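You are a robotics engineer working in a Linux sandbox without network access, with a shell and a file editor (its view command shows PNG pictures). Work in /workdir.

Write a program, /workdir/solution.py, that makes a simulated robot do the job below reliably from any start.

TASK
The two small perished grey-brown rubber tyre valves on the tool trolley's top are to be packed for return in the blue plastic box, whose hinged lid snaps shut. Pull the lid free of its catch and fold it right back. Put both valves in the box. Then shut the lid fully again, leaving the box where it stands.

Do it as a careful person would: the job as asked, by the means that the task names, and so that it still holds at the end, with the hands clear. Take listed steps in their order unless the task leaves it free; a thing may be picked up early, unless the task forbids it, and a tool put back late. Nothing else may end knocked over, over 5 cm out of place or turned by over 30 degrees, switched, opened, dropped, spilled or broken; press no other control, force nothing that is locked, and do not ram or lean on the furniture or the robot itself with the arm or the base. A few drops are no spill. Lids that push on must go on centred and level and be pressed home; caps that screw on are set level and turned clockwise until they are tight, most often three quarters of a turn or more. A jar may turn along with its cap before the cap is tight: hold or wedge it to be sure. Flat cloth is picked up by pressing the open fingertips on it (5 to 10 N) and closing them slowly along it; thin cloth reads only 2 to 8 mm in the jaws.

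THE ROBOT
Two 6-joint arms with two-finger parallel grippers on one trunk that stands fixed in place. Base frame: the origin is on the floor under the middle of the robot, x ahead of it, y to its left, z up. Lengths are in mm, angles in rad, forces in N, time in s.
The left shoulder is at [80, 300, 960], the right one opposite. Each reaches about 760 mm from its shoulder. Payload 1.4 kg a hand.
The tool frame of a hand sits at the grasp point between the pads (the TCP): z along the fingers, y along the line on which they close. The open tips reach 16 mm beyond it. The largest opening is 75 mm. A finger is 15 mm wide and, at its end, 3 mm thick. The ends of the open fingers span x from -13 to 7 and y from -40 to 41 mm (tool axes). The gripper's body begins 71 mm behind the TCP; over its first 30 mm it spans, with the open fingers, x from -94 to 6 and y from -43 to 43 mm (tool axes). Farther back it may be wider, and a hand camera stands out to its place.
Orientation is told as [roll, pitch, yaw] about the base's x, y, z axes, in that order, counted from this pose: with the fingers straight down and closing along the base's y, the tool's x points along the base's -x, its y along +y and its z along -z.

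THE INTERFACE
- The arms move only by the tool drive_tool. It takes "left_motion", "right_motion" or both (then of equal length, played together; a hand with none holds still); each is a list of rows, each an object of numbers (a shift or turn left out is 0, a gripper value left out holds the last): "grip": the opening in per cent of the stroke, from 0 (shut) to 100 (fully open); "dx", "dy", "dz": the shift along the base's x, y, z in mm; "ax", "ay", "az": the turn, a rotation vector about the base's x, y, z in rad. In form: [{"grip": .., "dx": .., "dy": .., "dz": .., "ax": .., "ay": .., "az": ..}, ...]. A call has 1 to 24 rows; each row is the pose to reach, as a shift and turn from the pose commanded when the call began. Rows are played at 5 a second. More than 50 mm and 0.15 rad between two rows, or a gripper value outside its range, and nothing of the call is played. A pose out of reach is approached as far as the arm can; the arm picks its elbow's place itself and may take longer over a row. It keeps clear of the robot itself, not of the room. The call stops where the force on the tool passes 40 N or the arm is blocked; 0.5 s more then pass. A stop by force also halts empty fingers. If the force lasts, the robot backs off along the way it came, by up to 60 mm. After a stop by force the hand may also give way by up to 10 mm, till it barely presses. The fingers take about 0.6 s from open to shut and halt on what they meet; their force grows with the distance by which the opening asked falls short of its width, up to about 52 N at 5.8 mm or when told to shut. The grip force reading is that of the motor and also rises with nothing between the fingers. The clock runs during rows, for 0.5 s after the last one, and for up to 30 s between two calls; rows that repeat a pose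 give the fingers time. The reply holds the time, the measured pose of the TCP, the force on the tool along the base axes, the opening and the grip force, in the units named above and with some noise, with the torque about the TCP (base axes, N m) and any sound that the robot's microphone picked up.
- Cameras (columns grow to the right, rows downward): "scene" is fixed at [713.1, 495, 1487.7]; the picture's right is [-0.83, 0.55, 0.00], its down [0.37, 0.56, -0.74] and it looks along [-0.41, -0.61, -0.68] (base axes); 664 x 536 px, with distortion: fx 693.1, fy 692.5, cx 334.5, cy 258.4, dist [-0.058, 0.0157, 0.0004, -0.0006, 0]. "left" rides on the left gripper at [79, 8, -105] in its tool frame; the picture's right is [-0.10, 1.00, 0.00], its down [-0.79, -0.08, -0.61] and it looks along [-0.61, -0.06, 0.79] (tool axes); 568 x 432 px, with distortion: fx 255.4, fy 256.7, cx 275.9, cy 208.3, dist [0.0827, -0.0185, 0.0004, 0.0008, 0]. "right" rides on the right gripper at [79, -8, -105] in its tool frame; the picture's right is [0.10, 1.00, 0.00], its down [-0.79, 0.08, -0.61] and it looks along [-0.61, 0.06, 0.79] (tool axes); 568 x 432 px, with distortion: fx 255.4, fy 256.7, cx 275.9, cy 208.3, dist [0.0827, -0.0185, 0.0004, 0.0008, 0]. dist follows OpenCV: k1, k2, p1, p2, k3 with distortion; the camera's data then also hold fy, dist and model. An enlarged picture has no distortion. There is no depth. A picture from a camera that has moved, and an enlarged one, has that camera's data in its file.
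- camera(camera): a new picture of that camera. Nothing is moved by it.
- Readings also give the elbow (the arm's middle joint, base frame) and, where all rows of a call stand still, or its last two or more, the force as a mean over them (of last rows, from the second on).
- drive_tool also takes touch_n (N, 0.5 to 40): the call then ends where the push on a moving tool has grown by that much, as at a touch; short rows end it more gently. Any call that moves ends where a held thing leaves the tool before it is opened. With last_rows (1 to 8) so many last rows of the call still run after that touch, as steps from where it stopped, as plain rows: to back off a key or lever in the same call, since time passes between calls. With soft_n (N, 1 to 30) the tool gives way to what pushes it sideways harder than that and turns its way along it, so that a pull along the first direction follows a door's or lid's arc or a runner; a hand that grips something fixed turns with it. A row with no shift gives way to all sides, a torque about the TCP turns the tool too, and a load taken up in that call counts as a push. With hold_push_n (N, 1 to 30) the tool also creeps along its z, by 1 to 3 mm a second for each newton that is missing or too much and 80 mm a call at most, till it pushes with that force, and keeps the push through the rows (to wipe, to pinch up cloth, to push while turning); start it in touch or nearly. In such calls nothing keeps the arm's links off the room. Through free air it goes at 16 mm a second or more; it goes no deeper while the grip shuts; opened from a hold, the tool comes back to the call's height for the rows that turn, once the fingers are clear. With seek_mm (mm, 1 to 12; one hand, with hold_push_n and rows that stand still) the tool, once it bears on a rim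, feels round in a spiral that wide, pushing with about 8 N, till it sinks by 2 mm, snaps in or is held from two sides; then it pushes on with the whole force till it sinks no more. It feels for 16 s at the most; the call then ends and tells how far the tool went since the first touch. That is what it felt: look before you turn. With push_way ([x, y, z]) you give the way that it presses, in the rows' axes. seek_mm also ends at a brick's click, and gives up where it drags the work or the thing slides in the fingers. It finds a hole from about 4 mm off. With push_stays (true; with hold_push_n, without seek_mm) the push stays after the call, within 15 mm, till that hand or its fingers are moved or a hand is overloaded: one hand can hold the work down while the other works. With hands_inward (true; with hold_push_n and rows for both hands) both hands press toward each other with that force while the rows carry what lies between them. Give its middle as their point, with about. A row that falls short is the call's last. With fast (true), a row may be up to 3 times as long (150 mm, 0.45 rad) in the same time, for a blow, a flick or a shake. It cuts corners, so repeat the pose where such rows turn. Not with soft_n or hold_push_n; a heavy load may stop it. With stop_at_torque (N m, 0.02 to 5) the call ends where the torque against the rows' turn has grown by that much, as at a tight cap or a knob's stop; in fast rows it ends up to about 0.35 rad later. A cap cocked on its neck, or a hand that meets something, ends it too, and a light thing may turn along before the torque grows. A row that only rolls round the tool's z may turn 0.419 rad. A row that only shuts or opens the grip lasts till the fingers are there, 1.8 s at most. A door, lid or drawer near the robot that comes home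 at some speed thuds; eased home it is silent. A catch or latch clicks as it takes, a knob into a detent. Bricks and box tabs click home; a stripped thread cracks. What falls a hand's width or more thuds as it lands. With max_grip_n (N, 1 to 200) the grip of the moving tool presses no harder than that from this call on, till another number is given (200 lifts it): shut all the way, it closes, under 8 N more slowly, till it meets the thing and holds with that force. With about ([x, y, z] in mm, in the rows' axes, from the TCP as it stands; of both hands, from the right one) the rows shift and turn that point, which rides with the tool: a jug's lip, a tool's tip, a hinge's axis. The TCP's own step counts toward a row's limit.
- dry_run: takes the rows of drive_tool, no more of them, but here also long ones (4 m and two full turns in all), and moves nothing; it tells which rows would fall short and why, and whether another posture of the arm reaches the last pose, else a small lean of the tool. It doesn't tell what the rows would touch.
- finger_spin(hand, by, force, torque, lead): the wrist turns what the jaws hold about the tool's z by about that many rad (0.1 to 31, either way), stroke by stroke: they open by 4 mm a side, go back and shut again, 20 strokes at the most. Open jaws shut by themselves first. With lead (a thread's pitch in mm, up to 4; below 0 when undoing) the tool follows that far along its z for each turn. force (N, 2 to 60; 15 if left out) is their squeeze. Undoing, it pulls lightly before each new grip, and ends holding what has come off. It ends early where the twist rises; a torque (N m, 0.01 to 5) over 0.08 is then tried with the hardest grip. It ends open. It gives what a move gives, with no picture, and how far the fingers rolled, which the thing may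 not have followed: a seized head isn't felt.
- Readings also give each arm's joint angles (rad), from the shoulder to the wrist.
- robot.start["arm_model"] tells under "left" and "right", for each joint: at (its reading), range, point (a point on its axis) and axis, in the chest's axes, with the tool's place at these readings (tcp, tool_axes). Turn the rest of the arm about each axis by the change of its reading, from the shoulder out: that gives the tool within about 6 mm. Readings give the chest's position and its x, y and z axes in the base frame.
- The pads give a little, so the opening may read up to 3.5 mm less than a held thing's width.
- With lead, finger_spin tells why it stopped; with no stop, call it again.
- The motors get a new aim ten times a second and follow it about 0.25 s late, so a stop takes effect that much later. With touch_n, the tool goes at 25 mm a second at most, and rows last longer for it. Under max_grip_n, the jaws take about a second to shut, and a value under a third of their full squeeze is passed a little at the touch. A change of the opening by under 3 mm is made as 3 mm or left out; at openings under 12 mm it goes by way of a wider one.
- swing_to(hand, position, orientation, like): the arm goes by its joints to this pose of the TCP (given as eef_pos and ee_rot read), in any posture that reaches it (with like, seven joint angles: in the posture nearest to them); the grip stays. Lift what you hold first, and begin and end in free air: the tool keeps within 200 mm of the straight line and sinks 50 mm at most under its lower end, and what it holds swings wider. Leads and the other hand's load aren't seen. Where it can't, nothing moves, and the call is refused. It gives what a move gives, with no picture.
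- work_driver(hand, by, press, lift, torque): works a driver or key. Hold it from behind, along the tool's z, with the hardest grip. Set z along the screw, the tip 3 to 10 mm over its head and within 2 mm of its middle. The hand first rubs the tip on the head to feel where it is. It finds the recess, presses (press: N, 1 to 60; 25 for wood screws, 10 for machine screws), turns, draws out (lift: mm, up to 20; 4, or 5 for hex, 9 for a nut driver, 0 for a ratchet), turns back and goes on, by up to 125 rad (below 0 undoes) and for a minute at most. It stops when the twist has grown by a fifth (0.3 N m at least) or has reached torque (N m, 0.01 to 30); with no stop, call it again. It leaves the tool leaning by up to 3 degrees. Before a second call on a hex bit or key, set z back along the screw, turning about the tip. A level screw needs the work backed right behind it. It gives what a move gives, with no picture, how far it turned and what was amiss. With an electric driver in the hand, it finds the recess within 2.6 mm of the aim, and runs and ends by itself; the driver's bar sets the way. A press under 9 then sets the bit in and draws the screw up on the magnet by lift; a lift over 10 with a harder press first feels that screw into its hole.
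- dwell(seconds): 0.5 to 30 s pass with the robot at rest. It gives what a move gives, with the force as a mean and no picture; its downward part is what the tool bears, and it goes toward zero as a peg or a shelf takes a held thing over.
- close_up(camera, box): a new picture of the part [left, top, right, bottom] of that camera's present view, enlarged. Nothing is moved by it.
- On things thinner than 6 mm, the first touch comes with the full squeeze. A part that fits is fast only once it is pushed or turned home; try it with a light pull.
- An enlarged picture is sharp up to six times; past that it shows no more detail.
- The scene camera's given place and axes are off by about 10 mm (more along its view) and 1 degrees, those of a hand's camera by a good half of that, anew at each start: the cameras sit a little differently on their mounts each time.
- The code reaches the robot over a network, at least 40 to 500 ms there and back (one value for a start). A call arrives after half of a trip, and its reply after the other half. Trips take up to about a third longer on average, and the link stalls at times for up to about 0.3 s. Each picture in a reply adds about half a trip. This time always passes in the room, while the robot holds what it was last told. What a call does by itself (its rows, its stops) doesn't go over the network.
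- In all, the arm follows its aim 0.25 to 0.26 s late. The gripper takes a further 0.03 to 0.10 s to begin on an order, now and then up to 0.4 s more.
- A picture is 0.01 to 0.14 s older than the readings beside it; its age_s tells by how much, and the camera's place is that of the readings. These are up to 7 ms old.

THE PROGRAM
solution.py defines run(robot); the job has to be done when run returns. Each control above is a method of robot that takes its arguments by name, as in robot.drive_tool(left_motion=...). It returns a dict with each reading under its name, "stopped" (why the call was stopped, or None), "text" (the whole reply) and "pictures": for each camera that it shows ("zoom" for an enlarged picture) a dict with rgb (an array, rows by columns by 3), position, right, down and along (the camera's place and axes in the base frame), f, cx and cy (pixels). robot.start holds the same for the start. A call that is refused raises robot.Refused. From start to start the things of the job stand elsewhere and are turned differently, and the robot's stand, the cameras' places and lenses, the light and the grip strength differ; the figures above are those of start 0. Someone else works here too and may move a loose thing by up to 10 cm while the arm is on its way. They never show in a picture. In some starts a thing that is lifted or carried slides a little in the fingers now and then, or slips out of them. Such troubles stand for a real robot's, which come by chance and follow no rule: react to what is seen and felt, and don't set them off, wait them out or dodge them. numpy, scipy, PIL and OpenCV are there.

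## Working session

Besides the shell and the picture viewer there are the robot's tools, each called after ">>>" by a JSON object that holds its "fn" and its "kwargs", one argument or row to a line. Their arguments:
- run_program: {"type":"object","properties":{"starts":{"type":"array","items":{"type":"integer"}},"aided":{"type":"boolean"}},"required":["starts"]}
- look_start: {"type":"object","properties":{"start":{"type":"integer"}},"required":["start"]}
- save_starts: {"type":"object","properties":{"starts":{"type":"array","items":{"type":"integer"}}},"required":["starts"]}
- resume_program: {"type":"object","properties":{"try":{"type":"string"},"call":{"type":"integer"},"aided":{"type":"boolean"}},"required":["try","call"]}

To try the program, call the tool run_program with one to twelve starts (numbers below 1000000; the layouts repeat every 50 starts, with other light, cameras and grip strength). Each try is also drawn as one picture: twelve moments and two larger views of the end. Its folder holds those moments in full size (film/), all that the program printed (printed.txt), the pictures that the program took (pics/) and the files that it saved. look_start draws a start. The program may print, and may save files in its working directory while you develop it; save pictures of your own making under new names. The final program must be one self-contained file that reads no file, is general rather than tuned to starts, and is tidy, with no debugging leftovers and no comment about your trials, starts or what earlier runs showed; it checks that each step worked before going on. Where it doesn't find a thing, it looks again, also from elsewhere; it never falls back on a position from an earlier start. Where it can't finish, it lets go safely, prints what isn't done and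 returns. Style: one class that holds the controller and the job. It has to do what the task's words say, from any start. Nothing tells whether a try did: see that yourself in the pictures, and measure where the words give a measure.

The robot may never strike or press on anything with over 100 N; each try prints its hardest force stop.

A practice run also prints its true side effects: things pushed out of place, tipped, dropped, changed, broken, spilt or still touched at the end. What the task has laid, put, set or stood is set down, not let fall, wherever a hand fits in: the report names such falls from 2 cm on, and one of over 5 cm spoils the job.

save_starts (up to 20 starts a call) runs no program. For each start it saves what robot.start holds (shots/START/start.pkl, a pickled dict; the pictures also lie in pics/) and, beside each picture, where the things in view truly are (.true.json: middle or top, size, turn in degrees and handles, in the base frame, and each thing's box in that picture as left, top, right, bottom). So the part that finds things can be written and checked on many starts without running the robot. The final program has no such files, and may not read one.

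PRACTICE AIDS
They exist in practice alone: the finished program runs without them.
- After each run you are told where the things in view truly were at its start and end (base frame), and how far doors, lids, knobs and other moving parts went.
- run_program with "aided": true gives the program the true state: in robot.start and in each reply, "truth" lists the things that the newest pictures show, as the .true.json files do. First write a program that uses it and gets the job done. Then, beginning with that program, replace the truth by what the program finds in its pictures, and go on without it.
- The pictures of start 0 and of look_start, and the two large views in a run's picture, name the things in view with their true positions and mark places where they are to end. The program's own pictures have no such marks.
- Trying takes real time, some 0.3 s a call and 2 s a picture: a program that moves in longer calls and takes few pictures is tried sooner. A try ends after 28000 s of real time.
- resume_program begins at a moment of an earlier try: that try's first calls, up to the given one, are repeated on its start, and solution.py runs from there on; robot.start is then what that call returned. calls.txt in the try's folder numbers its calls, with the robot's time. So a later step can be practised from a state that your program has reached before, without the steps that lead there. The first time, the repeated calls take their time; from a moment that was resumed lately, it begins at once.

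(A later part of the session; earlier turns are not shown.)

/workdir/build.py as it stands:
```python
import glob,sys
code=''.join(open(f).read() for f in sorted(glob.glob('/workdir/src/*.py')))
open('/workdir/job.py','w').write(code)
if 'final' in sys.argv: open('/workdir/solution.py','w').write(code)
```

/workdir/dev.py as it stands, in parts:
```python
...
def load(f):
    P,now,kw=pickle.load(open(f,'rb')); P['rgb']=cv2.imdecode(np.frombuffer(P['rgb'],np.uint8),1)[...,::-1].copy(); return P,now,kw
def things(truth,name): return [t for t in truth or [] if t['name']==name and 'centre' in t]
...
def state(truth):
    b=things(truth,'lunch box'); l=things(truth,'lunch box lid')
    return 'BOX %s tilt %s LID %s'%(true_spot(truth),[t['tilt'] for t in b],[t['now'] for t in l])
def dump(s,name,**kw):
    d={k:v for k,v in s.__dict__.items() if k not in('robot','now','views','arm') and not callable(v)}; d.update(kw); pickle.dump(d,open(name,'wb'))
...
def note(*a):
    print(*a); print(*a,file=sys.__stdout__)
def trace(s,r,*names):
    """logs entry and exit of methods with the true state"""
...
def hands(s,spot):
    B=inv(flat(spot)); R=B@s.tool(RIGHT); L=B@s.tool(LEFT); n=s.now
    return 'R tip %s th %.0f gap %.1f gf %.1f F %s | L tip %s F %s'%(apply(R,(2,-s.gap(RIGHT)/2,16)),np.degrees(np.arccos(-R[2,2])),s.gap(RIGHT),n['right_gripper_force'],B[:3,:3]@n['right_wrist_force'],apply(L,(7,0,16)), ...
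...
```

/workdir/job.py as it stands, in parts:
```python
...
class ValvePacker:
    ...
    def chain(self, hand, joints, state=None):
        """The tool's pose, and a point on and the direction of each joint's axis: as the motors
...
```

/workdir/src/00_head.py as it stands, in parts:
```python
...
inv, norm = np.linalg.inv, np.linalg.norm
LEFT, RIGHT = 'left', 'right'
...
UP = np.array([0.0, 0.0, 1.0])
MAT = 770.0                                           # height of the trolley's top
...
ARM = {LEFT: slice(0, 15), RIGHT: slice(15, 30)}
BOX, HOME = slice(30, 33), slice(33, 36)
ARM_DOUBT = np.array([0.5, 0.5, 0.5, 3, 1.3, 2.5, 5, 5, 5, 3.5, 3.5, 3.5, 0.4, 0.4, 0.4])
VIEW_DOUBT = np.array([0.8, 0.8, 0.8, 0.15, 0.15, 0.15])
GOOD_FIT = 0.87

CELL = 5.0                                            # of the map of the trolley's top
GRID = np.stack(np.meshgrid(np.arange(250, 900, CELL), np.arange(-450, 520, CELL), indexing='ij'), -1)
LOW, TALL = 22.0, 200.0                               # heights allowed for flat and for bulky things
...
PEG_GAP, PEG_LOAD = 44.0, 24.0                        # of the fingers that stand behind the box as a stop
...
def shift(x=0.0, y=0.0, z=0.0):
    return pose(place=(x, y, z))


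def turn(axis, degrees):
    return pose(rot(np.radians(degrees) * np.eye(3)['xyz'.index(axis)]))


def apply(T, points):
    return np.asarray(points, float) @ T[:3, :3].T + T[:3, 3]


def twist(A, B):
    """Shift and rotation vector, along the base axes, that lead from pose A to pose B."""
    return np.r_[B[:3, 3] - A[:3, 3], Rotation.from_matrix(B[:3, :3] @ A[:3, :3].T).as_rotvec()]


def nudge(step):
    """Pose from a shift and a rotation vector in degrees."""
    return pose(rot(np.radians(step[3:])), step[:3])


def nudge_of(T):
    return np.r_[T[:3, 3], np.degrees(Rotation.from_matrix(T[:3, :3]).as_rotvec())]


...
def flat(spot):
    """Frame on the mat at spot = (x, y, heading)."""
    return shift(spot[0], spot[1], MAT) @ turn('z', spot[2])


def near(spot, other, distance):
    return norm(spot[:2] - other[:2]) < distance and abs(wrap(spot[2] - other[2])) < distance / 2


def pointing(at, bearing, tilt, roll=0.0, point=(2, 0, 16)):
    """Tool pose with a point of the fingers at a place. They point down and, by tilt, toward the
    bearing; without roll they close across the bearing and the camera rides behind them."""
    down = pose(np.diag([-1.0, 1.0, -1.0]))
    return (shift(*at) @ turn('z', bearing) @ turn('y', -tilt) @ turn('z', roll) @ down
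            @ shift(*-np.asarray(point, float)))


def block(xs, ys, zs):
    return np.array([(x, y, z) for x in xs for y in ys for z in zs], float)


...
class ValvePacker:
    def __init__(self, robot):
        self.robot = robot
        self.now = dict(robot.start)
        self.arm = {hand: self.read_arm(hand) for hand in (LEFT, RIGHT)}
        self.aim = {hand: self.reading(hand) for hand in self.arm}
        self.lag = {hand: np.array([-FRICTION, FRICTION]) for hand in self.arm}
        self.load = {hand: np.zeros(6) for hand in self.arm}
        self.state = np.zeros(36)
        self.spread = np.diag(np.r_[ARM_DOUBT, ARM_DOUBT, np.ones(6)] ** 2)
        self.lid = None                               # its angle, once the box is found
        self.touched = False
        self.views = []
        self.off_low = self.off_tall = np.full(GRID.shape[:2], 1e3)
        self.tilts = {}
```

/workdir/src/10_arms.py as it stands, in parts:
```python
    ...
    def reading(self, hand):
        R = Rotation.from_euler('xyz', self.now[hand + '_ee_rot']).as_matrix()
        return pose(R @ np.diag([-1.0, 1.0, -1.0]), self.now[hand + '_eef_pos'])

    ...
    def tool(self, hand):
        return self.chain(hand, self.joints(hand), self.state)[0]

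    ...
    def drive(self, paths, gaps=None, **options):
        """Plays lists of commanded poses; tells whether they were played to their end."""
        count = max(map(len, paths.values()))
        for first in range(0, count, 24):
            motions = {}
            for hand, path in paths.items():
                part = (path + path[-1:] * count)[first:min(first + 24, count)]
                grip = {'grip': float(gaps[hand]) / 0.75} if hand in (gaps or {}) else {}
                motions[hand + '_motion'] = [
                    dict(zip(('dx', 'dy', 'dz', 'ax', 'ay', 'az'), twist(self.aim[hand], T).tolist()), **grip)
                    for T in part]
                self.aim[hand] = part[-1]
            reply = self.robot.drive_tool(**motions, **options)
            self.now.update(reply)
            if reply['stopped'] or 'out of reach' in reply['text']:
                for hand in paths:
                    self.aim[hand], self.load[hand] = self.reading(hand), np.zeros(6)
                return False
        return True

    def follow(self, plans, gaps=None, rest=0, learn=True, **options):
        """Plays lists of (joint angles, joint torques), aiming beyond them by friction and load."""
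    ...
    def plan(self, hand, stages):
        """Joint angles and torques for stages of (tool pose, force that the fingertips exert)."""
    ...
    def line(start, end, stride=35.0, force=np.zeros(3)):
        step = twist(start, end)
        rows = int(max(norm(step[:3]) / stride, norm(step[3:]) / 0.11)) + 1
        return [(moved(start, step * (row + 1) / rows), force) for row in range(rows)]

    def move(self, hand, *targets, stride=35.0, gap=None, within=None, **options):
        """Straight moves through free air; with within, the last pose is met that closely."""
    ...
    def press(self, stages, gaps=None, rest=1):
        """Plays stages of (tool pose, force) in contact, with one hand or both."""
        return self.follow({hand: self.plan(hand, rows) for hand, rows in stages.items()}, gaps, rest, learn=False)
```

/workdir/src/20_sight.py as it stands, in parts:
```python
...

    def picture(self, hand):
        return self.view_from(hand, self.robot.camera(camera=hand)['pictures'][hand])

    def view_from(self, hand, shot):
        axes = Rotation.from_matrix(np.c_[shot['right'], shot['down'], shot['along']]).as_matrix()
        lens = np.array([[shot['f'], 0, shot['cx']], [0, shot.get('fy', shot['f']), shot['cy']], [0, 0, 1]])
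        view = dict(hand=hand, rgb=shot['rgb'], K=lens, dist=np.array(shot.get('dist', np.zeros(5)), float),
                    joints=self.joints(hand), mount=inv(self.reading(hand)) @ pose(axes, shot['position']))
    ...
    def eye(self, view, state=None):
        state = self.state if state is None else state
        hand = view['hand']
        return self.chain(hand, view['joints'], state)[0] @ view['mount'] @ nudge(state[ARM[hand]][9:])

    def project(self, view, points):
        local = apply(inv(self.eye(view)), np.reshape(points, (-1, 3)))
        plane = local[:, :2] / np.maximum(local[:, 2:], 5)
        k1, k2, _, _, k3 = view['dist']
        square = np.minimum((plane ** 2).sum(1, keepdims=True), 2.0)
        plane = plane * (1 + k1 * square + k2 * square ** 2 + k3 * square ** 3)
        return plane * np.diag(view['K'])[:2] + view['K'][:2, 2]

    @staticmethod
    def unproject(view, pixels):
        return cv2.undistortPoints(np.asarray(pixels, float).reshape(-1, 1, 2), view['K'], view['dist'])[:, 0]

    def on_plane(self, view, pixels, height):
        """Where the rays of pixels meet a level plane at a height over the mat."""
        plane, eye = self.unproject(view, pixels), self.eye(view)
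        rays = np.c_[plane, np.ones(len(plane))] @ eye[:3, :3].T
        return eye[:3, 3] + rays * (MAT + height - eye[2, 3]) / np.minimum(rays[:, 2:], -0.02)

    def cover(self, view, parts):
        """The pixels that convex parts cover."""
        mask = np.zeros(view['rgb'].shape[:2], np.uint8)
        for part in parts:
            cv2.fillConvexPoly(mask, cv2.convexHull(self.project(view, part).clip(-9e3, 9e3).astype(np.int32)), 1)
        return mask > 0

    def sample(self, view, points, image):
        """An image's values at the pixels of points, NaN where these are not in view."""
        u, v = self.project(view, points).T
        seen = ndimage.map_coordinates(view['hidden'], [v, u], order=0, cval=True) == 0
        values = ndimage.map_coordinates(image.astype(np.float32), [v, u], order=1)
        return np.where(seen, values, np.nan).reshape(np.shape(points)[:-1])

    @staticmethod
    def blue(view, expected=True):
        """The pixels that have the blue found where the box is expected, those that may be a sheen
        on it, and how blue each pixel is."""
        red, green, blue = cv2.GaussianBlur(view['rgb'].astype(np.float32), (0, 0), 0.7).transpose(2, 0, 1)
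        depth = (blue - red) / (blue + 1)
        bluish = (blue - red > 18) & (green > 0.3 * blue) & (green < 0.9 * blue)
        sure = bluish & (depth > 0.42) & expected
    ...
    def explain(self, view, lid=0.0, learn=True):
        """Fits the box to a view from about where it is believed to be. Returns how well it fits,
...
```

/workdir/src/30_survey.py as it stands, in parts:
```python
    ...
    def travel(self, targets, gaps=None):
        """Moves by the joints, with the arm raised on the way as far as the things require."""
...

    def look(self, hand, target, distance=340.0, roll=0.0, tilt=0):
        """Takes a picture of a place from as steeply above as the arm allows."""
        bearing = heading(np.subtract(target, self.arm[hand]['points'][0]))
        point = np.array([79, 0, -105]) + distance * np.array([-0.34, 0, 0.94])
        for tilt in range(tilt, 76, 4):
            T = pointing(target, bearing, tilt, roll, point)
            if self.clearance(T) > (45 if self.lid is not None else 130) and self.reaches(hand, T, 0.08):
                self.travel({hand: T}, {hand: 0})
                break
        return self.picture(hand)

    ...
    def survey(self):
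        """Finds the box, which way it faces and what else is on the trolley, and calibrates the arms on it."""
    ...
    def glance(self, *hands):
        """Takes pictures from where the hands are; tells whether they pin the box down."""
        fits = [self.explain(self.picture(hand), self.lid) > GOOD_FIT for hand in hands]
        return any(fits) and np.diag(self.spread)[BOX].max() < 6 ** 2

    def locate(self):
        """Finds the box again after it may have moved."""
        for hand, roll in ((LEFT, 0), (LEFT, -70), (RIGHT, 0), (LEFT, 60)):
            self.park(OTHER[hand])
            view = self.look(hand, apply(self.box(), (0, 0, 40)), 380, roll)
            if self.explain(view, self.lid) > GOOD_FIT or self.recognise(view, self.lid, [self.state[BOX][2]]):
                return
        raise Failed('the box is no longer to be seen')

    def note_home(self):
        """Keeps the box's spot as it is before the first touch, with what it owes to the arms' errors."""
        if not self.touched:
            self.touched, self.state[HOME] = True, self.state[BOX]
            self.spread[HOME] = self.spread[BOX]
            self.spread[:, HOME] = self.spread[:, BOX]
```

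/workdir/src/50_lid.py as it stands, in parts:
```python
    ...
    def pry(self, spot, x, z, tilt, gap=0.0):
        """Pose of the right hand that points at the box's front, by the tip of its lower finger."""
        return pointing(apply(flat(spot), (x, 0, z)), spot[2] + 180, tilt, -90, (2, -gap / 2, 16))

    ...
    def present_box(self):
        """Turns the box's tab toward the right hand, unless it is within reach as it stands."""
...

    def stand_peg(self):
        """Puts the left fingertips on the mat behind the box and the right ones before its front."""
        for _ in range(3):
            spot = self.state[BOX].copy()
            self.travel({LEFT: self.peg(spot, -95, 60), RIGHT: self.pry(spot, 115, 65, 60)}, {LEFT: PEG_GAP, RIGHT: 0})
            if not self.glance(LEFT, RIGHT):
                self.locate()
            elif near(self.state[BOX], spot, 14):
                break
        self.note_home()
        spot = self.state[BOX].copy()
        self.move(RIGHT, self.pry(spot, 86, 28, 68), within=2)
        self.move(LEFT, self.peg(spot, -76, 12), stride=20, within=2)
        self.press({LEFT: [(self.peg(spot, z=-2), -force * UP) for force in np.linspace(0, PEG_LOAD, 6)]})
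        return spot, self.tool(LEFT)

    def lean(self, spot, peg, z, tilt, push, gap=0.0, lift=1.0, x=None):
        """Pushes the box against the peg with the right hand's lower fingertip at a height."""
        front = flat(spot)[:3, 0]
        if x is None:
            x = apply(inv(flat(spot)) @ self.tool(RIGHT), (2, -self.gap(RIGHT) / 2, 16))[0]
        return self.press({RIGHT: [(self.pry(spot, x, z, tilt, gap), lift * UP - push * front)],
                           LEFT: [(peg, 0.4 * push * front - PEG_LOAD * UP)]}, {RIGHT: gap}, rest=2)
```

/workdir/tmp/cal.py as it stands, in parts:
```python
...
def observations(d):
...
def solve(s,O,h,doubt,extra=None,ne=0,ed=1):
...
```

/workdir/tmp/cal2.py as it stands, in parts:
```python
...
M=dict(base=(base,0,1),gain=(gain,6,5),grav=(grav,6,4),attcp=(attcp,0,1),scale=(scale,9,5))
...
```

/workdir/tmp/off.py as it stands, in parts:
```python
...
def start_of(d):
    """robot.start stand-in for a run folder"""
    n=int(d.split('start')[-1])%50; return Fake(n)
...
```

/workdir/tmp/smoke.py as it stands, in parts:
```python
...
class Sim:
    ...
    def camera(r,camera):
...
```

```bash
cd /workdir; python - <<'E'
import re
p='src/00_head.py'; t=open(p).read()
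t=t.replace("ARM_DOUBT = np.array([0.5, 0.5, 0.5, 3, 1.3, 2.5, 5, 5, 5, 3.5, 3.5, 3.5, 0.4, 0.4, 0.4])","ARM_DOUBT = np.array([0.5, 0.5, 0.5, 3, 1.3, 2.5, 5, 5, 5, 0.7, 0.7, 1, 0.55, 0.55, 0.55])")
t=t.replace("GOOD_FIT = 0.87\n","""GOOD_FIT = 0.87
FINGER_EDGES = np.array([[(-13, 37.3, 6.7), (-32.4, 37.3, -23.1)], [(5.7, 37.3, 6.4), (10.3, 37.6, -45.6)],
                         [(6.8, 41.1, 6.5), (8.7, 44, -17.5)], [(9.2, 48, -27.6), (10.9, 56.8, -53.4)]])
""")
open(p,'w').write(t)
p='src/20_sight.py'; t=open(p).read()
t=t.replace("@ view['mount'] @ nudge(state[ARM[hand]][9:])","@ nudge(state[ARM[hand]][9:]) @ view['mount']")
old=t[t.index("    def project(self, view, points):"):t.index("    @staticmethod\n    def unproject")]
new='''    @staticmethod
    def through_lens(view, local):
        plane = local[..., :2] / np.maximum(local[..., 2:], 5)
        k1, k2, _, _, k3 = view['dist']
        square = np.minimum((plane ** 2).sum(-1, keepdims=True), 2.0)
        plane = plane * (1 + k1 * square + k2 * square ** 2 + k3 * square ** 3)
        return plane * np.diag(view['K'])[:2] + view['K'][:2, 2]

    def project(self, view, points):
        return self.through_lens(view, apply(inv(self.eye(view)), np.reshape(points, (-1, 3))))

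    def seat_camera(self, views):
        """Finds how a camera sits on its mount from the edges of the open fingers in its pictures."""
        view, best = views[0], np.zeros(3)
        edges = np.linspace(FINGER_EDGES[:, 0], FINGER_EDGES[:, 1], 12, axis=1)
        edges = apply(inv(view['mount']), np.vstack([edges, edges * [1, -1, 1]]))
        for blur, step, count in ((2.0, 1.6, 9), (1.0, 0.3, 6)):
            shifts = best + step * block(*[range(-count, count + 1)] * 3) * (1, 1, 2)
            pixels = self.through_lens(view, edges + shifts[:, None, None])
            along = pixels[:, :, -1:] - pixels[:, :, :1]
            across = along[..., ::-1] * [1, -1] * blur / norm(along, axis=-1, keepdims=True)
            sides = [(pixels + sign * across).reshape(len(shifts), -1, 2).astype(np.float32) for sign in (1, -1)]
            contrast = 0
            for shot in views:
                colour = cv2.GaussianBlur(np.log(shot['rgb'].astype(np.float32) + 20), (0, 0), blur)
                one, other = (cv2.remap(colour, side, None, cv2.INTER_LINEAR) for side in sides)
                contrast += np.sqrt(norm(one - other, axis=2)).sum(1)
            best = shifts[contrast.argmax()]
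        self.state[ARM[view['hand']]][9:12] = -view['mount'][:3, :3] @ best

'''
t=t.replace(old,new); open(p,'w').write(t)
E
python build.py; cd tmp; cat > cal3.py <<'E'
from cal import *
def first_view(s,d,h):
    P=json.load(open(d+f'/pics/000_{h}.json')); P=P.get('camera',P); P['rgb']=cv2.imread(d+f'/pics/000_{h}.png')[...,::-1].copy()
    return s.view_from(h,P)
import cal2
def fitm(s,O,h,model,ne,ed,m,show=False,k=1.5):
    O=[o for o in O if o['hand']==h]
    def res(x,show=False):
        R=[]
        for o in O:
            E=model(s,h,o['joints'],x)@nudge(x[9:15]+m)@o['mount']; e=nudge_of(o['rel']@inv(inv(E)@flat(o['ts'])))
            R.append(np.linalg.solve(np.linalg.cholesky(o['C']+np.diag([2,2,1.5,.3,.3,.4])**2),e))
            if show: print('  ',o['n'],nudge_of(inv(shift(*o['ts'][:2],MAT))@E@o['rel']@turn('z',-o['ts'][2])),np.degrees(o['joints']).round())
        return np.r_[np.ravel(R),x[:15]/ARM_DOUBT/k,x[15:]/ed]
    r=least_squares(res,np.zeros(15+ne))
    if show: res(r.x,True)
    return 2*r.cost/6/len(O),r.x
def seat(d,h):
    s=ValvePacker(start_of(d)); v=first_view(s,d,h); v['mount']=s.view_from(h,s.now['pictures'][h])['mount']; s.seat_camera([v]); return s.state[ARM[h]][9:]
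if __name__=='__main__':
  for d in sys.argv[1:]:
    s,O=observations(d)
    for h in(LEFT,RIGHT):
        if sum(o['hand']==h for o in O)<2: continue
        m=seat(d,h); R={k:fitm(s,O,h,*M,m) for k,M in cal2.M.items()}; print(d[-8:],h,'mount',m[:3],{k:round(float(v[0]),2) for k,v in R.items()},R['base'][1][:12])
        if '042' in d and h==LEFT: fitm(s,O,h,*cal2.M['base'],m,True)
E
head -c 400 ../runs/042_start57/pics/000_left.json; echo; ls -d ../runs/*/obs.pkl | tr '\n' ' '; time python cal3.py $(ls ../runs/*/obs.pkl | xargs -n1 dirname)
```

```text
{"position": [318.0, 308.2, 989.1], "right": [0.1055, 0.9944, 0.007], "down": [0.7846, -0.0875, 0.6137], "along": [0.6109, -0.0593, -0.7895], "f": 255.4, "cx": 275.9, "cy": 208.3, "fy": 256.7, "dist": [0.0827, -0.0185, 0.0004, 0.0008, 0], "model": "radial", "age_s": 0.054}
../runs/038_start150/obs.pkl ../runs/038_start153/obs.pkl ../runs/038_start155/obs.pkl ../runs/038_start159/obs.pkl ../runs/038_start166/obs.pkl ../runs/042_start57/obs.pkl start150 left mount [-6.9  3.9 -1. ] {'base': 0.24, 'gain': 0.23, 'grav': 0.23, 'attcp': 0.28, 'scale': 0.23} [ 0.2 -0.   0.2  0.1  1.4 -2.9  0.4  1.7  1.1 -0.4 -0.1 -0.1]
start150 right mount [ 3.6  0.2 -2. ] {'base': 0.18, 'gain': 0.14, 'grav': 0.17, 'attcp': 0.28, 'scale': 0.17} [-0.3 -0.2  0.   1.7 -0.5 -2.4 -1.   0.1 -3.1  0.1  0.1  0.1]
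start153 left mount [-3.8  3.1 -1.9] {'base': 0.22, 'gain': 0.21, 'grav': 0.2, 'attcp': 1.17, 'scale': 0.18} [ 0.5  0.1 -0.3 -4.8  0.9  1.7  0.3  3.4 -1.2 -0.7 -0.4  0.3]
start153 right mount [ 2.9  1.6 -5. ] {'base': 0.24, 'gain': 0.17, 'grav': 0.18, 'attcp': 0.42, 'scale': 0.2} [-0.1  0.5  0.3 -2.3  0.   3.1 -1.1  0.3 -1.7  0.4  0.   0.1]
start155 left mount [-0.  -1.9 -5. ] {'base': 0.29, 'gain': 0.26, 'grav': 0.28, 'attcp': 0.69, 'scale': 0.22} [ 0.1 -0.2 -0.3  4.9 -0.1  0.9 -1.4 -0.8 -2.1 -0.9 -0.1  0.6]
start155 right mount [ 3.   3.2 -7.5] {'base': 0.13, 'gain': 0.11, 'grav': 0.11, 'attcp': 0.21, 'scale': 0.11} [-0.2  0.3  0.1  0.1 -0.9 -2.5 -1.5  0.8 -3.9 -0.2 -0.1  0.1]
start159 left mount [ 3.1 -5.1 -4.3] {'base': 0.15, 'gain': 0.14, 'grav': 0.14, 'attcp': 0.16, 'scale': 0.14} [ 0.1  0.1  0.1 -0.4  0.2  0.5 -1.2 -1.2  0.2 -0.  -0.   0.1]
start159 right mount [-3.5 -2.9  4.1] {'base': 0.19, 'gain': 0.17, 'grav': 0.17, 'attcp': 0.35, 'scale': 0.17} [ 0.1  0.2  0.1  2.4 -0.1 -2.3 -1.9  0.7  0.5  0.5 -0.5  0. ]
start166 left mount [ 1.8 -8.5 -3.3] {'base': 0.13, 'gain': 0.12, 'grav': 0.13, 'attcp': 0.23, 'scale': 0.11} [-0.  -0.1 -0.   1.8 -1.4 -0.4 -0.3  0.3  0.6 -0.1  0.3  0.1]
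start166 right mount [-0.   5.4  2.8] {'base': 0.12, 'gain': 0.1, 'grav': 0.11, 'attcp': 0.36, 'scale': 0.1} [-0.   0.  -0.1  1.8  0.8 -3.4 -2.7  1.5 -1.5  0.1 -0.4  0.1]
_start57 left mount [-2.8 -2.5 10.6] {'base': 2.58, 'gain': 1.18, 'grav': 2.25, 'attcp': 6.09, 'scale': 1.0} [ -0.4   0.4   1.3   7.    0.2   0.9 -16.4  -4.7   1.1   1.   -1.    2.5]
   p004_l [-11.9  -5.1   1.8   0.1   0.2  -1. ] [18.  6. 81. 77. 90.  1.]
   p007_l [-7.   5.4 -0.5  1.   0.3 -0.5] [ 15.  24.  61.  81.  91. -93.]
   p009_l [-11.3  -1.    1.5   0.2   0.   -0.7] [ 15.  17.  72.  76.  91. -44.]
   p011_l [-7.3 -3.   2.2  0.7 -0.3 -0.4] [14. 17. 71. 76. 91. 21.]
   p013_l [ 0.1  2.8 -0.3  1.4  0.8 -0.1] [13. 24. 62. 81. 91. 80.]
   p015_l [ -2.6 -11.5   1.9  -0.3  -1.4  -0.5] [49. 25. 56. 71. 92.  1.]
   p026_l [ 2.6 -0.4 -1.6  0.1  0.3 -0.2] [-11.  49.  54.  73.  72. -25.]
   p030_l [-0.9 12.2  6.4  0.1 -0.4  0.6] [  3.  41.  69.  34.  81. -63.]
   p033_l [-12.9  -5.5  -1.2   1.3   0.3  -0. ] [-11.  22.  95.  46.  72.  23.]
   p037_l [10.   1.7 -2.8 -2.1 -0.2  0.5] [ -5.  52.  46.  73.  71. -27.]
   p040_l [ 3.   2.6  0.6  1.2 -0.3  0.7] [-9. 48. 55. 71. 71. -8.]
   p043_l [ 5.8  4.  -0.3  0.7 -0.2  0.2] [ -5.  52.  49.  71.  71. -28.]
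   p046_l [ 2.8  2.2  0.4  1.4 -0.2  0.1] [ -8.  47.  57.  70.  71. -15.]
   p049_l [ 7.7  0.8 -2.1 -1.4  0.2  0.4] [ -6.  52.  49.  71.  71. -27.]
   p052_l [ 4.6  2.3  0.6  1.1 -0.3  0.5] [ -8.  49.  53.  72.  71. -18.]
   p058_l [5.2 2.2 0.9 1.4 0.  0.4] [ -7.  50.  52.  74.  71. -21.]
   p061_l [ 8.4  3.1 -0.4  0.3 -0.1  0.6] [ -5.  50.  50.  70.  71. -27.]
   p064_l [ 0.5 -2.3 -3.3 -0.4  0.4  0.5] [-11.  46.  71.  56.  81.  66.]
_start57 right mount [-3.2  1.3 -8.1] {'base': 0.28, 'gain': 0.27, 'grav': 0.28, 'attcp': 0.3, 'scale': 0.27} [-0.4  0.2  0.  -0.1 -0.2  1.7 -3.7  0.1 -1.7 -0.4  0.  -0. ]
real	0m19.043s
user	0m19.075s
sys	0m0.229s
```

```bash
cd /workdir/tmp; cat > cal4.py <<'E'
from cal3 import *
def links(s,h,q,x):
    T,P,A=s.chain(h,q,cal2.st(h,x)); 
    for k,(a,b) in enumerate(((1,2),(2,3))): T[:3,3]+=(P[b]-P[a])/norm(P[b]-P[a])*x[15+k]
    T[:3,3]+=T[:3,2]*x[17]; return T
def fitw(s,O,h,model,ed,m,doubt,show=False):
    O=[o for o in O if o['hand']==h]
    def res(x,show=False):
        R=[]
        for o in O:
            E=model(s,h,o['joints'],x)@nudge(x[9:15]+m)@o['mount']; e=nudge_of(o['rel']@inv(inv(E)@flat(o['ts'])))
            R.append(np.linalg.solve(np.linalg.cholesky(o['C']+np.diag([2,2,1.5,.3,.3,.4])**2),e))
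            if show: print('  ',o['n'],nudge_of(inv(shift(*o['ts'][:2],MAT))@E@o['rel']@turn('z',-o['ts'][2])),np.degrees(o['joints']).round())
        return np.r_[np.ravel(R),x[:15]/doubt,x[15:]/ed]
    r=least_squares(res,np.zeros(15+len(ed)))
    if show: res(r.x,True)
    return round(2*r.cost/6/len(O),2),r.x
if __name__=='__main__':
  d='../runs/042_start57'; s,O=observations(d); h=LEFT; m=seat(d,h)
  W=np.r_[[8]*6,[40]*3,.7,.7,1,.6,.6,.6]
  print('wide',*fitw(s,O,h,cal2.base,np.ones(0),m,W))
  print('wide+mount',*fitw(s,O,h,cal2.base,np.ones(0),m,np.r_[W[:9],20,20,20,3,3,3]))
  print('links',*fitw(s,O,h,links,np.ones(3)*40,m,W))
  print('gain',*fitw(s,O,h,cal2.gain,np.ones(6)*10,m,W))
  print('grav',*fitw(s,O,h,cal2.grav,np.ones(6)*10,m,W))
  for o in O:
    if o['hand']==h:
        B=s.chain(h,o['joints'])[0]@nudge(m)@o['mount']; Bt=flat(o['ts'])@inv(o['rel']); T=s.chain(h,o['joints'])[0]; Tt=Bt@inv(nudge(m)@o['mount']); e=twist(T,Tt)
        print(o['n'],T[:3,3].round(),'err',e[:3],np.degrees(e[3:]),'sd',np.sqrt(np.diag(o['C'])),o['ts'])
E
python cal4.py
```

```text
wide 2.47 [ -0.2  -0.2   3.9   5.1   0.2   1.3 -19.6  -4.6  -0.3   0.6  -0.8   1.3   0.6  -0.3   0.4]
wide+mount 2.23 [  0.1   0.4   4.3   4.   -0.1   1.1 -20.4   0.5  13.2   1.7  -2.6  15.2   0.3  -0.4  -0.1]
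links 0.69 [  0.8   4.2  -5.7   9.8  -0.1   1.7  15.3  -4.4  21.   -0.2   0.2  -0.    0.2  -0.1  -0.1 -28.   -6.6  -1.6]
gain 0.98 [ 0.1  5.5 -4.8  7.   0.2  1.1 -4.5 -4.3  6.3  0.1  0.1  0.5  0.2 -0.3 -0.1 -4.5 -7.4 -7.4 -3.2  1.8  0.1]
grav 2.13 [ 0.8  2.6 -9.3  7.5  0.4  2.1 34.3 -2.7 25.7  0.3 -0.3  0.5  0.3 -0.7  0.2  0.  -1.6 11.2 -3.2 -3.1 10.5]
p004_l [ 357.  207. 1052.] err [ -0.2   8.2 -10.5] [1.8 8.1 1.9] sd [6.7 8.8 2.4 1.4 1.  0.5] [475. 206. -12.]
p007_l [ 483.  231. 1051.] err [ -4.7   6.  -14.6] [1.2 8.9 1.4] sd [4.3 4.4 1.5 0.8 0.6 0.5] [475. 206. -12.]
p009_l [ 427.  236. 1035.] err [ -1.4   5.9 -11.2] [1.5 8.9 1.6] sd [3.7 7.5 1.9 1.3 0.6 0.4] [475. 206. -12.]
p011_l [ 413.  199. 1038.] err [ -2.5   8.1 -11.2] [0.8 8.4 1.3] sd [3.5 2.9 0.9 0.5 0.5 0.3] [475. 206. -12.]
p013_l [ 456.  166. 1043.] err [-12.3   5.6 -12. ] [0.7 7.  1.1] sd [5.7 4.3 1.5 0.8 0.8 0.6] [475. 206. -12.]
p015_l [ 348.  -30. 1064.] err [ 12.8  27.6 -16.9] [6.3 7.4 1.2] sd [23.9 23.4 13.3  2.8  4.   2.8] [475. 206. -12.]
p026_l [508. 350. 900.] err [-19.1 -11.1  -1.1] [-2.3  8.4  1.2] sd [1.2 1.2 0.7 0.3 0.3 0.2] [475. 206. -12.]
p030_l [629. 278. 924.] err [-10.2 -13.6 -33.6] [-0.1  9.7  0.1] sd [6.9 8.6 5.6 2.6 1.9 0.2] [503. 210. -57.]
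p033_l [460. 308. 917.] err [ -1.4  -4.1 -10.6] [-3.3  7.9  1. ] sd [8.6 3.5 3.5 0.6 1.7 1.3] [503. 210. -57.]
p037_l [539. 308. 905.] err [-24.1 -14.9   0.2] [0.8 9.1 0.6] sd [3.7 3.8 1.1 0.7 0.8 0.6] [493. 206. -88.]
p040_l [512. 318. 902.] err [-15.5 -10.6  -5.6] [-3.   8.9  0.2] sd [10.2  4.   4.   0.5  2.1  1.5] [493. 206. -88.]
p043_l [536. 311. 898.] err [-20.9 -10.8  -6.4] [-2.1  9.1  0.7] sd [4.1 3.1 2.5 0.5 0.9 0.6] [480. 208. -95.]
p046_l [512. 319. 903.] err [-17.3  -9.5  -6.5] [-3.1  8.9  0.9] sd [8.7 3.8 3.7 0.5 1.7 1.4] [480. 208. -95.]
p049_l [538. 313. 893.] err [-23.2 -12.5  -1.1] [-0.   8.7  0.7] sd [8.6 6.6 3.6 1.  1.8 1.7] [481. 210. -98.]
p052_l [517. 320. 903.] err [-18.1 -10.2  -6. ] [-2.8  9.   0.4] sd [8.9 3.9 3.7 0.5 1.8 1.5] [481. 210. -98.]
p058_l [510. 320. 901.] err [-19.8  -9.1  -5.4] [-3.   8.7  0.5] sd [11.3  5.1  3.8  0.6  2.2  1.9] [ 481.  211. -101.]
p061_l [542. 311. 908.] err [-22.8 -10.7  -7.3] [-1.7  9.   0.4] sd [4.6 3.3 2.2 0.5 0.9 0.8] [ 492.  212. -103.]
p064_l [530. 324. 854.] err [-13.7  -9.9  -3.6] [-0.9  7.7  0.7] sd [3.  0.7 0.4 0.3 0.8 0.3] [ 492.  212. -103.]
```

```bash
cd /workdir; python - <<'E'
def edit(p,*pairs):
    t=open(p).read()
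    for a,b in pairs:
        assert a in t,(p,a); t=t.replace(a,b)
    open(p,'w').write(t)
open('tmp/ed.py','w').write('''def edit(p,*pairs):
    p='/workdir/src/'+p; t=open(p).read()
    for a,b in pairs:
        assert t.count(a)==1,(p,t.count(a),a); t=t.replace(a,b)
    open(p,'w').write(t)
def method(p,name,new):
    """replaces a method (with its decorator) by new text; appends it if absent"""
    import re
    p='/workdir/src/'+p; t=open(p).read()
    m=re.search(r'(    @staticmethod\\n)?    def %s\\(.*?\\n\\n(?=    (def |@|# ---)|\\Z|\\ndef )'%name,t,re.S)
    new=new.strip('\\n')+'\\n\\n' if new.strip() else ''
    open(p,'w').write(t[:m.start()]+new+t[m.end():] if m else t+new)
''')
E
cd tmp; python - <<'E'
from ed import *
edit('00_head.py',("        self.tilts = {}\n","        self.tilts = {}\n        self.seen_from = {hand: self.reading(hand)[:3, 3] for hand in self.arm}\n"),
 ("ARM_DOUBT = np.array([0.5, 0.5, 0.5, 3, 1.3, 2.5, 5, 5, 5,","ARM_DOUBT = np.array([0.5, 0.5, 0.5, 3.5, 1.3, 2.5, 4, 4, 4,"),
 ("GOOD_FIT = 0.87\n","STRAY = 0.03                                          # by which an arm's error changes along its way\nGOOD_FIT = 0.87\n"))
edit('10_arms.py',("""                grip = {'grip': float(gaps[hand]) / 0.75} if hand in (gaps or {}) else {}
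                motions[hand + '_motion'] = [
                    dict(zip(('dx', 'dy', 'dz', 'ax', 'ay', 'az'), twist(self.aim[hand], T).tolist()), **grip)
                    for T in part]
""","""                grip = {'grip': float(gaps[hand]) / 0.75} if hand in (gaps or {}) else {}
                motions[hand + '_motion'] = [
                    dict(zip(('dx', 'dy', 'dz', 'ax', 'ay', 'az'), twist(self.aim[hand], T).tolist()), **grip)
                    for T in part]
"""))
method('20_sight.py','picture','''
    def picture(self, hand):
        place, foot = self.reading(hand)[:3, 3], np.arange(6, 9) + ARM[hand].start
        self.spread[foot, foot] += (STRAY * norm(place - self.seen_from[hand])) ** 2
        self.seen_from[hand] = place
        return self.view_from(hand, self.robot.camera(camera=hand)['pictures'][hand])
''')
edit('30_survey.py',("    def look(self, hand, target,",'''    def wake(self):
        """Lifts the hands clear of the trolley and finds how their cameras sit."""
        views = {hand: [self.view_from(hand, self.now['pictures'][hand])] for hand in self.arm}
        for roll in (0, 55):
            targets = {hand: pointing((320, side * 300, 1000), 0, 8, side * roll) for hand, side in ((LEFT, 1), (RIGHT, -1))}
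            self.follow({hand: self.plan(hand, self.line(self.tool(hand), T)) for hand, T in targets.items()},
                        {LEFT: 75, RIGHT: 75}, rest=1)
            for hand in self.arm:
                views[hand].append(self.picture(hand))
        for hand in self.arm:
            self.seat_camera(views[hand])

    def look(self, hand, target,'''))
edit('30_survey.py',("    def locate(self):",'''    def lid_seen(self, view, angles):
        """Takes the lid to be at the one of some angles that fits a view best; tells whether any fits."""
        fits = [(self.explain(view, angle, learn=False) > GOOD_FIT) * (1 + view['close']) for angle in angles]
        if max(fits):
            self.lid = angles[np.argmax(fits)]
            self.explain(view, self.lid)
        return max(fits) > 0

    def jostled(self, doubt):
        """Allows for the box to have been pushed by about a distance."""
        self.spread[BOX, BOX] += np.diag([doubt, doubt, doubt / 3]) ** 2

    def locate(self):'''))
method('50_lid.py','stand_peg','''
    def stand_peg(self):
        """Puts the left fingertips on the mat behind the box and the right ones before its front."""
        for _ in range(3):
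            spot = self.state[BOX].copy()
            self.travel({LEFT: self.peg(spot, -95, 60), RIGHT: self.pry(spot, 125, 65, 60)}, {LEFT: PEG_GAP, RIGHT: 0})
            if not self.glance(LEFT, RIGHT):
                self.locate()
            elif near(self.state[BOX], spot, 14):
                break
        self.note_home()
        spot = self.state[BOX].copy()
        self.move(LEFT, self.peg(spot, -77, 14), stride=20, within=2)
        self.press({LEFT: [(self.peg(spot, z=-2), -force * UP) for force in np.linspace(0, PEG_LOAD, 6)]})
        self.jostled(3)
        return self.tool(LEFT)

    def tuck(self, height):
        """Brings the shut right fingertips to the catch plate under the tab."""
        self.move(RIGHT, self.pry(self.state[BOX], 112, height, 70), self.pry(self.state[BOX], 96, height, 70), stride=20, gap=0)
        self.glance(RIGHT)
        spot = self.state[BOX].copy()
        self.move(RIGHT, self.pry(spot, 79, height, 70), stride=6, within=1.5)
        self.press({RIGHT: [(self.pry(spot, x, height, 70), np.zeros(3)) for x in (75, 71, 67, 63)]})
        return spot
''')
E
cd ..; python build.py; cat > solution.py <<'E'
import sys; sys.path.insert(0,'/workdir')
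from dev import *
@logged
def run(r):
    s=ValvePacker(r); trace(s,r,'survey','slide','locate','work_spot','present_box','stand_peg','tuck')
    s.wake(); print('seat',s.state[9:12],s.state[24:27])
    s.survey(); dump(s,'s0.pkl',call=r.n); s.present_box(); dump(s,'s1.pkl',call=r.n)
    peg=s.stand_peg(); dump(s,'s2.pkl',call=r.n,pegT=peg); Z=36
    spot=s.tuck(Z); print(hands(s,spot))
    def L(*a,**k): s.lean(spot,peg,*a,**k); print(r.n,a,hands(s,spot),state(r.truth))
    for H in(3,6): L(Z,70,H,lift=0)
    for k in (1,2,3): L(Z+9*k,70+4.4*k,8,lift=1.5)
    r.camera(camera='right'); dump(s,'s3.pkl',call=r.n,pegT=peg,spot=spot)
    for H,g in((12,0),(12,20),(22,20),(22,27)):
        L(Z+27,83,H,g)
        if g: r.camera(camera='right')
        if things(r.truth,'lunch box lid')[0]['now']>1: note('open at',H,g); break
    dump(s,'s4.pkl',call=r.n,pegT=peg,spot=spot)
E
cd tmp; time python smoke.py 25; tail -3 smoke/log.txt | cut -c1-200
```

```text
66 (63, 83, 12, 20) R tip [-41.   -3.9 100.9] th 88 gap 20.0 gf 0.0 F [ 0.2 -0.3 -0.8] | L tip [ -69.7  -67.6 -125.7] F [ 0.3  0.2 -0.1] BOX [ 461.  170. -110.] tilt [0, 0, 0] LID [-0.0, -0.0, -0.0]
68 (63, 83, 22, 20) R tip [-71.2 -10.9 126.2] th 92 gap 20.0 gf 0.0 F [ 0.2 -0.3 -0.8] | L tip [ -47.2  -74.2 -121.7] F [ 0.3  0.2 -0.1] BOX [ 461.  170. -110.] tilt [0, 0, 0] LID [-0.0, -0.0, -0.0]
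70 (63, 83, 22, 27) R tip [-100.2  -13.6  127.4] th 92 gap 27.0 gf 0.0 F [ 0.2 -0.3 -0.8] | L tip [ -47.2  -74.2 -121.7] F [ 0.3  0.2 -0.1] BOX [ 461.  170. -110.] tilt [0, 0, 0] LID [-0.0, -0.0, -0.0
real	0m5.522s
user	0m8.442s
sys	0m0.164s
```

>>> {"fn": "run_program", "kwargs": {
  "starts": [57,75,78],
  "aided": true
}}

```text
start 57: the program ran to its end; ended at 182 s after 90 calls; force stops 1, the hardest at 93 N; side effects: lunch box was pushed out of place; fit trolley is still touched; lunch box is still touched; lunch box lid is still touched; picture: runs/043_start57/film.png
truly, at the start (base frame, mm): lunch box lid middle [478.0, 205.0, 837.0], turned to -0.0 degrees (shut 0.0, open 105.0); perished snap-in valve middle [523.0, -100.0, 779.0], turned -133.0 degrees; perished snap-in valve middle [523.0, -149.0, 779.0], turned -172.0 degrees; leak finder bottle middle [520.0, -245.0, 865.0], turned -110.0 degrees; lunch box middle [475.0, 206.0, 791.0], turned 78.0 degrees; fire hose nozzle middle [670.0, -465.0, 975.0], turned -90.0 degrees; paste brush middle [643.0, -73.0, 778.0], turned -98.0 degrees; sockets drawer middle [488.0, 45.0, 676.0], slid to 0.0 (shut 0.0, open 349.0); spanners drawer middle [488.0, 45.0, 601.0], slid to 0.0 (shut 0.0, open 349.0); long tyre lever middle [740.0, 45.0, 777.0], turned -88.0 degrees
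truly, at the end (base frame, mm): lunch box lid middle [507.0, 241.0, 859.0], turned to 4.3 degrees (shut 0.0, open 105.0); perished snap-in valve middle [523.0, -100.0, 779.0], turned -133.0 degrees; perished snap-in valve middle [523.0, -149.0, 779.0], turned -172.0 degrees; lunch box middle [504.0, 228.0, 810.0], turned -12.0 degrees; sockets drawer middle [488.0, 45.0, 676.0], slid to 0.0 (shut 0.0, open 349.0); spanners drawer middle [488.0, 45.0, 601.0], slid to 0.0 (shut 0.0, open 349.0); long tyre lever middle [740.0, 45.0, 777.0], turned -88.0 degrees; paste brush middle [643.0, -73.0, 778.0], turned -98.0 degrees; valves drawer middle [481.0, 45.0, 510.0], slid to 0.0 (shut 0.0, open 349.0); fitting trolley middle [573.0, 45.0, 395.0], turned -90.0 degrees; leak finder bottle middle [520.0, -245.0, 865.0], turned -110.0 degrees
truly, parts that move: lunch box lid turns from 0 (shut) to 105 (open) degrees: -0 at the start, -0 to 4.3 on the way, 4.3 at the end; sockets drawer slides from 0 (shut) to 349 (open) mm: 0 at the start, 0 to 0 on the way, 0 at the end; spanners drawer slides from 0 (shut) to 349 (open) mm: 0 at the start, 0 to 0 on the way, 0 at the end; valves drawer slides from 0 (shut) to 349 (open) mm: 0 at the start, 0 to 0 on the way, 0 at the end; found parts drawer slides from 0 (shut) to 120 (open) mm: 0 at the start, 0 to 0 on the way, 0 at the end; air tools drawer slides from 0 (shut) to 349 (open) mm: 0 at the start, 0 to 0 on the way, 0 at the end
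open at 12 20

start 75: the program ran to its end; ended at 129 s after 69 calls; force stops 1, the hardest at 43 N; side effects: lunch box tipped; lunch box was pushed out of place; lunch box lid is still touched; lunch box is still touched; picture: runs/043_start75/film.png
truly, at the start (base frame, mm): lunch box lid middle [460.0, 167.0, 837.0], turned to -0.0 degrees (shut 0.0, open 105.0); perished snap-in valve middle [473.0, -100.0, 779.0], turned -133.0 degrees; perished snap-in valve middle [473.0, -149.0, 779.0], turned -172.0 degrees; leak finder bottle middle [470.0, -245.0, 865.0], turned -110.0 degrees; lunch box middle [461.0, 170.0, 791.0], turned -20.0 degrees; sockets drawer middle [438.0, 45.0, 676.0], slid to 0.0 (shut 0.0, open 349.0); fire hose nozzle middle [620.0, -465.0, 975.0], turned -90.0 degrees; paste brush middle [593.0, -73.0, 778.0], turned -98.0 degrees; spanners drawer middle [438.0, 45.0, 601.0], slid to 0.0 (shut 0.0, open 349.0); long tyre lever middle [690.0, 45.0, 777.0], turned -88.0 degrees
truly, at the end (base frame, mm): lunch box lid middle [468.0, 238.0, 844.0], turned to -0.0 degrees (shut 0.0, open 105.0); perished snap-in valve middle [473.0, -100.0, 779.0], turned -133.0 degrees; lunch box top [479.0, 177.0, 833.0], turned 11.0 degrees; perished snap-in valve middle [473.0, -149.0, 779.0], turned -172.0 degrees; lunch box middle [476.0, 194.0, 836.0], turned 11.0 degrees; sockets drawer middle [438.0, 45.0, 676.0], slid to 0.0 (shut 0.0, open 349.0); spanners drawer middle [438.0, 45.0, 601.0], slid to 0.0 (shut 0.0, open 349.0); long tyre lever middle [690.0, 45.0, 777.0], turned -88.0 degrees; paste brush middle [593.0, -73.0, 778.0], turned -98.0 degrees; valves drawer middle [431.0, 45.0, 510.0], slid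 to 0.0 (shut 0.0, open 349.0); fitting trolley middle [523.0, 45.0, 395.0], turned -90.0 degrees; leak finder bottle middle [470.0, -245.0, 865.0], turned -110.0 degrees
truly, parts that move: lunch box lid turns from 0 (shut) to 105 (open) degrees: -0 at the start, -0 to -0 on the way, -0 at the end; sockets drawer slides from 0 (shut) to 349 (open) mm: 0 at the start, 0 to 0 on the way, 0 at the end; spanners drawer slides from 0 (shut) to 349 (open) mm: 0 at the start, 0 to 0 on the way, 0 at the end; fire hose door turns from 0 (shut) to 70 (open) degrees: 0 at the start, 0 to 0 on the way, 0 at the end; valves drawer slides from 0 (shut) to 349 (open) mm: 0 at the start, 0 to 0 on the way, 0 at the end; air tools drawer slides from 0 (shut) to 349 (open) mm: 0 at the start, 0 to 0 on the way, 0 at the end

start 78: the program ran to its end; ended at 149 s after 83 calls; force stops 0; side effects: lunch box was pushed out of place; fit trolley is still touched; lunch box is still touched; lunch box lid is still touched; picture: runs/043_start78/film.png
truly, at the start (base frame, mm): lunch box lid middle [525.0, 114.0, 837.0], turned to -0.0 degrees (shut 0.0, open 105.0); perished snap-in valve middle [473.0, -150.0, 779.0], turned -133.0 degrees; perished snap-in valve middle [473.0, -199.0, 779.0], turned -172.0 degrees; leak finder bottle middle [470.0, -295.0, 865.0], turned -110.0 degrees; lunch box middle [525.0, 117.0, 791.0], turned 5.0 degrees; paste brush middle [593.0, -123.0, 778.0], turned -98.0 degrees; sockets drawer middle [438.0, -5.0, 676.0], slid to 0.0 (shut 0.0, open 349.0); spanners drawer middle [438.0, -5.0, 601.0], slid to 0.0 (shut 0.0, open 349.0); long tyre lever middle [690.0, -5.0, 777.0], turned -88.0 degrees
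truly, at the end (base frame, mm): lunch box lid middle [518.0, 155.0, 860.0], turned to 0.1 degrees (shut 0.0, open 105.0); perished snap-in valve middle [473.0, -150.0, 779.0], turned -133.0 degrees; lunch box top [514.0, 135.0, 800.0], turned -9.0 degrees; perished snap-in valve middle [473.0, -199.0, 779.0], turned -172.0 degrees; lunch box middle [516.0, 141.0, 817.0], turned -9.0 degrees; sockets drawer middle [438.0, -5.0, 676.0], slid to 0.0 (shut 0.0, open 349.0); long tyre lever middle [690.0, -5.0, 777.0], turned -88.0 degrees; paste brush middle [593.0, -123.0, 778.0], turned -98.0 degrees; fitting trolley middle [523.0, -5.0, 395.0], turned -90.0 degrees; leak finder bottle middle [470.0, -295.0, 865.0], turned -110.0 degrees
truly, parts that move: lunch box lid turns from 0 (shut) to 105 (open) degrees: -0 at the start, -0 to 0.1 on the way, 0.1 at the end; sockets drawer slides from 0 (shut) to 349 (open) mm: 0 at the start, 0 to 0 on the way, 0 at the end; spanners drawer slides from 0 (shut) to 349 (open) mm: 0 at the start, 0 to 0 on the way, 0 at the end; found parts drawer slides from 0 (shut) to 120 (open) mm: 0 at the start, 0 to 0 on the way, 0 at the end; valves drawer slides from 0 (shut) to 349 (open) mm: 0 at the start, 0 to 0 on the way, 0 at the end
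```

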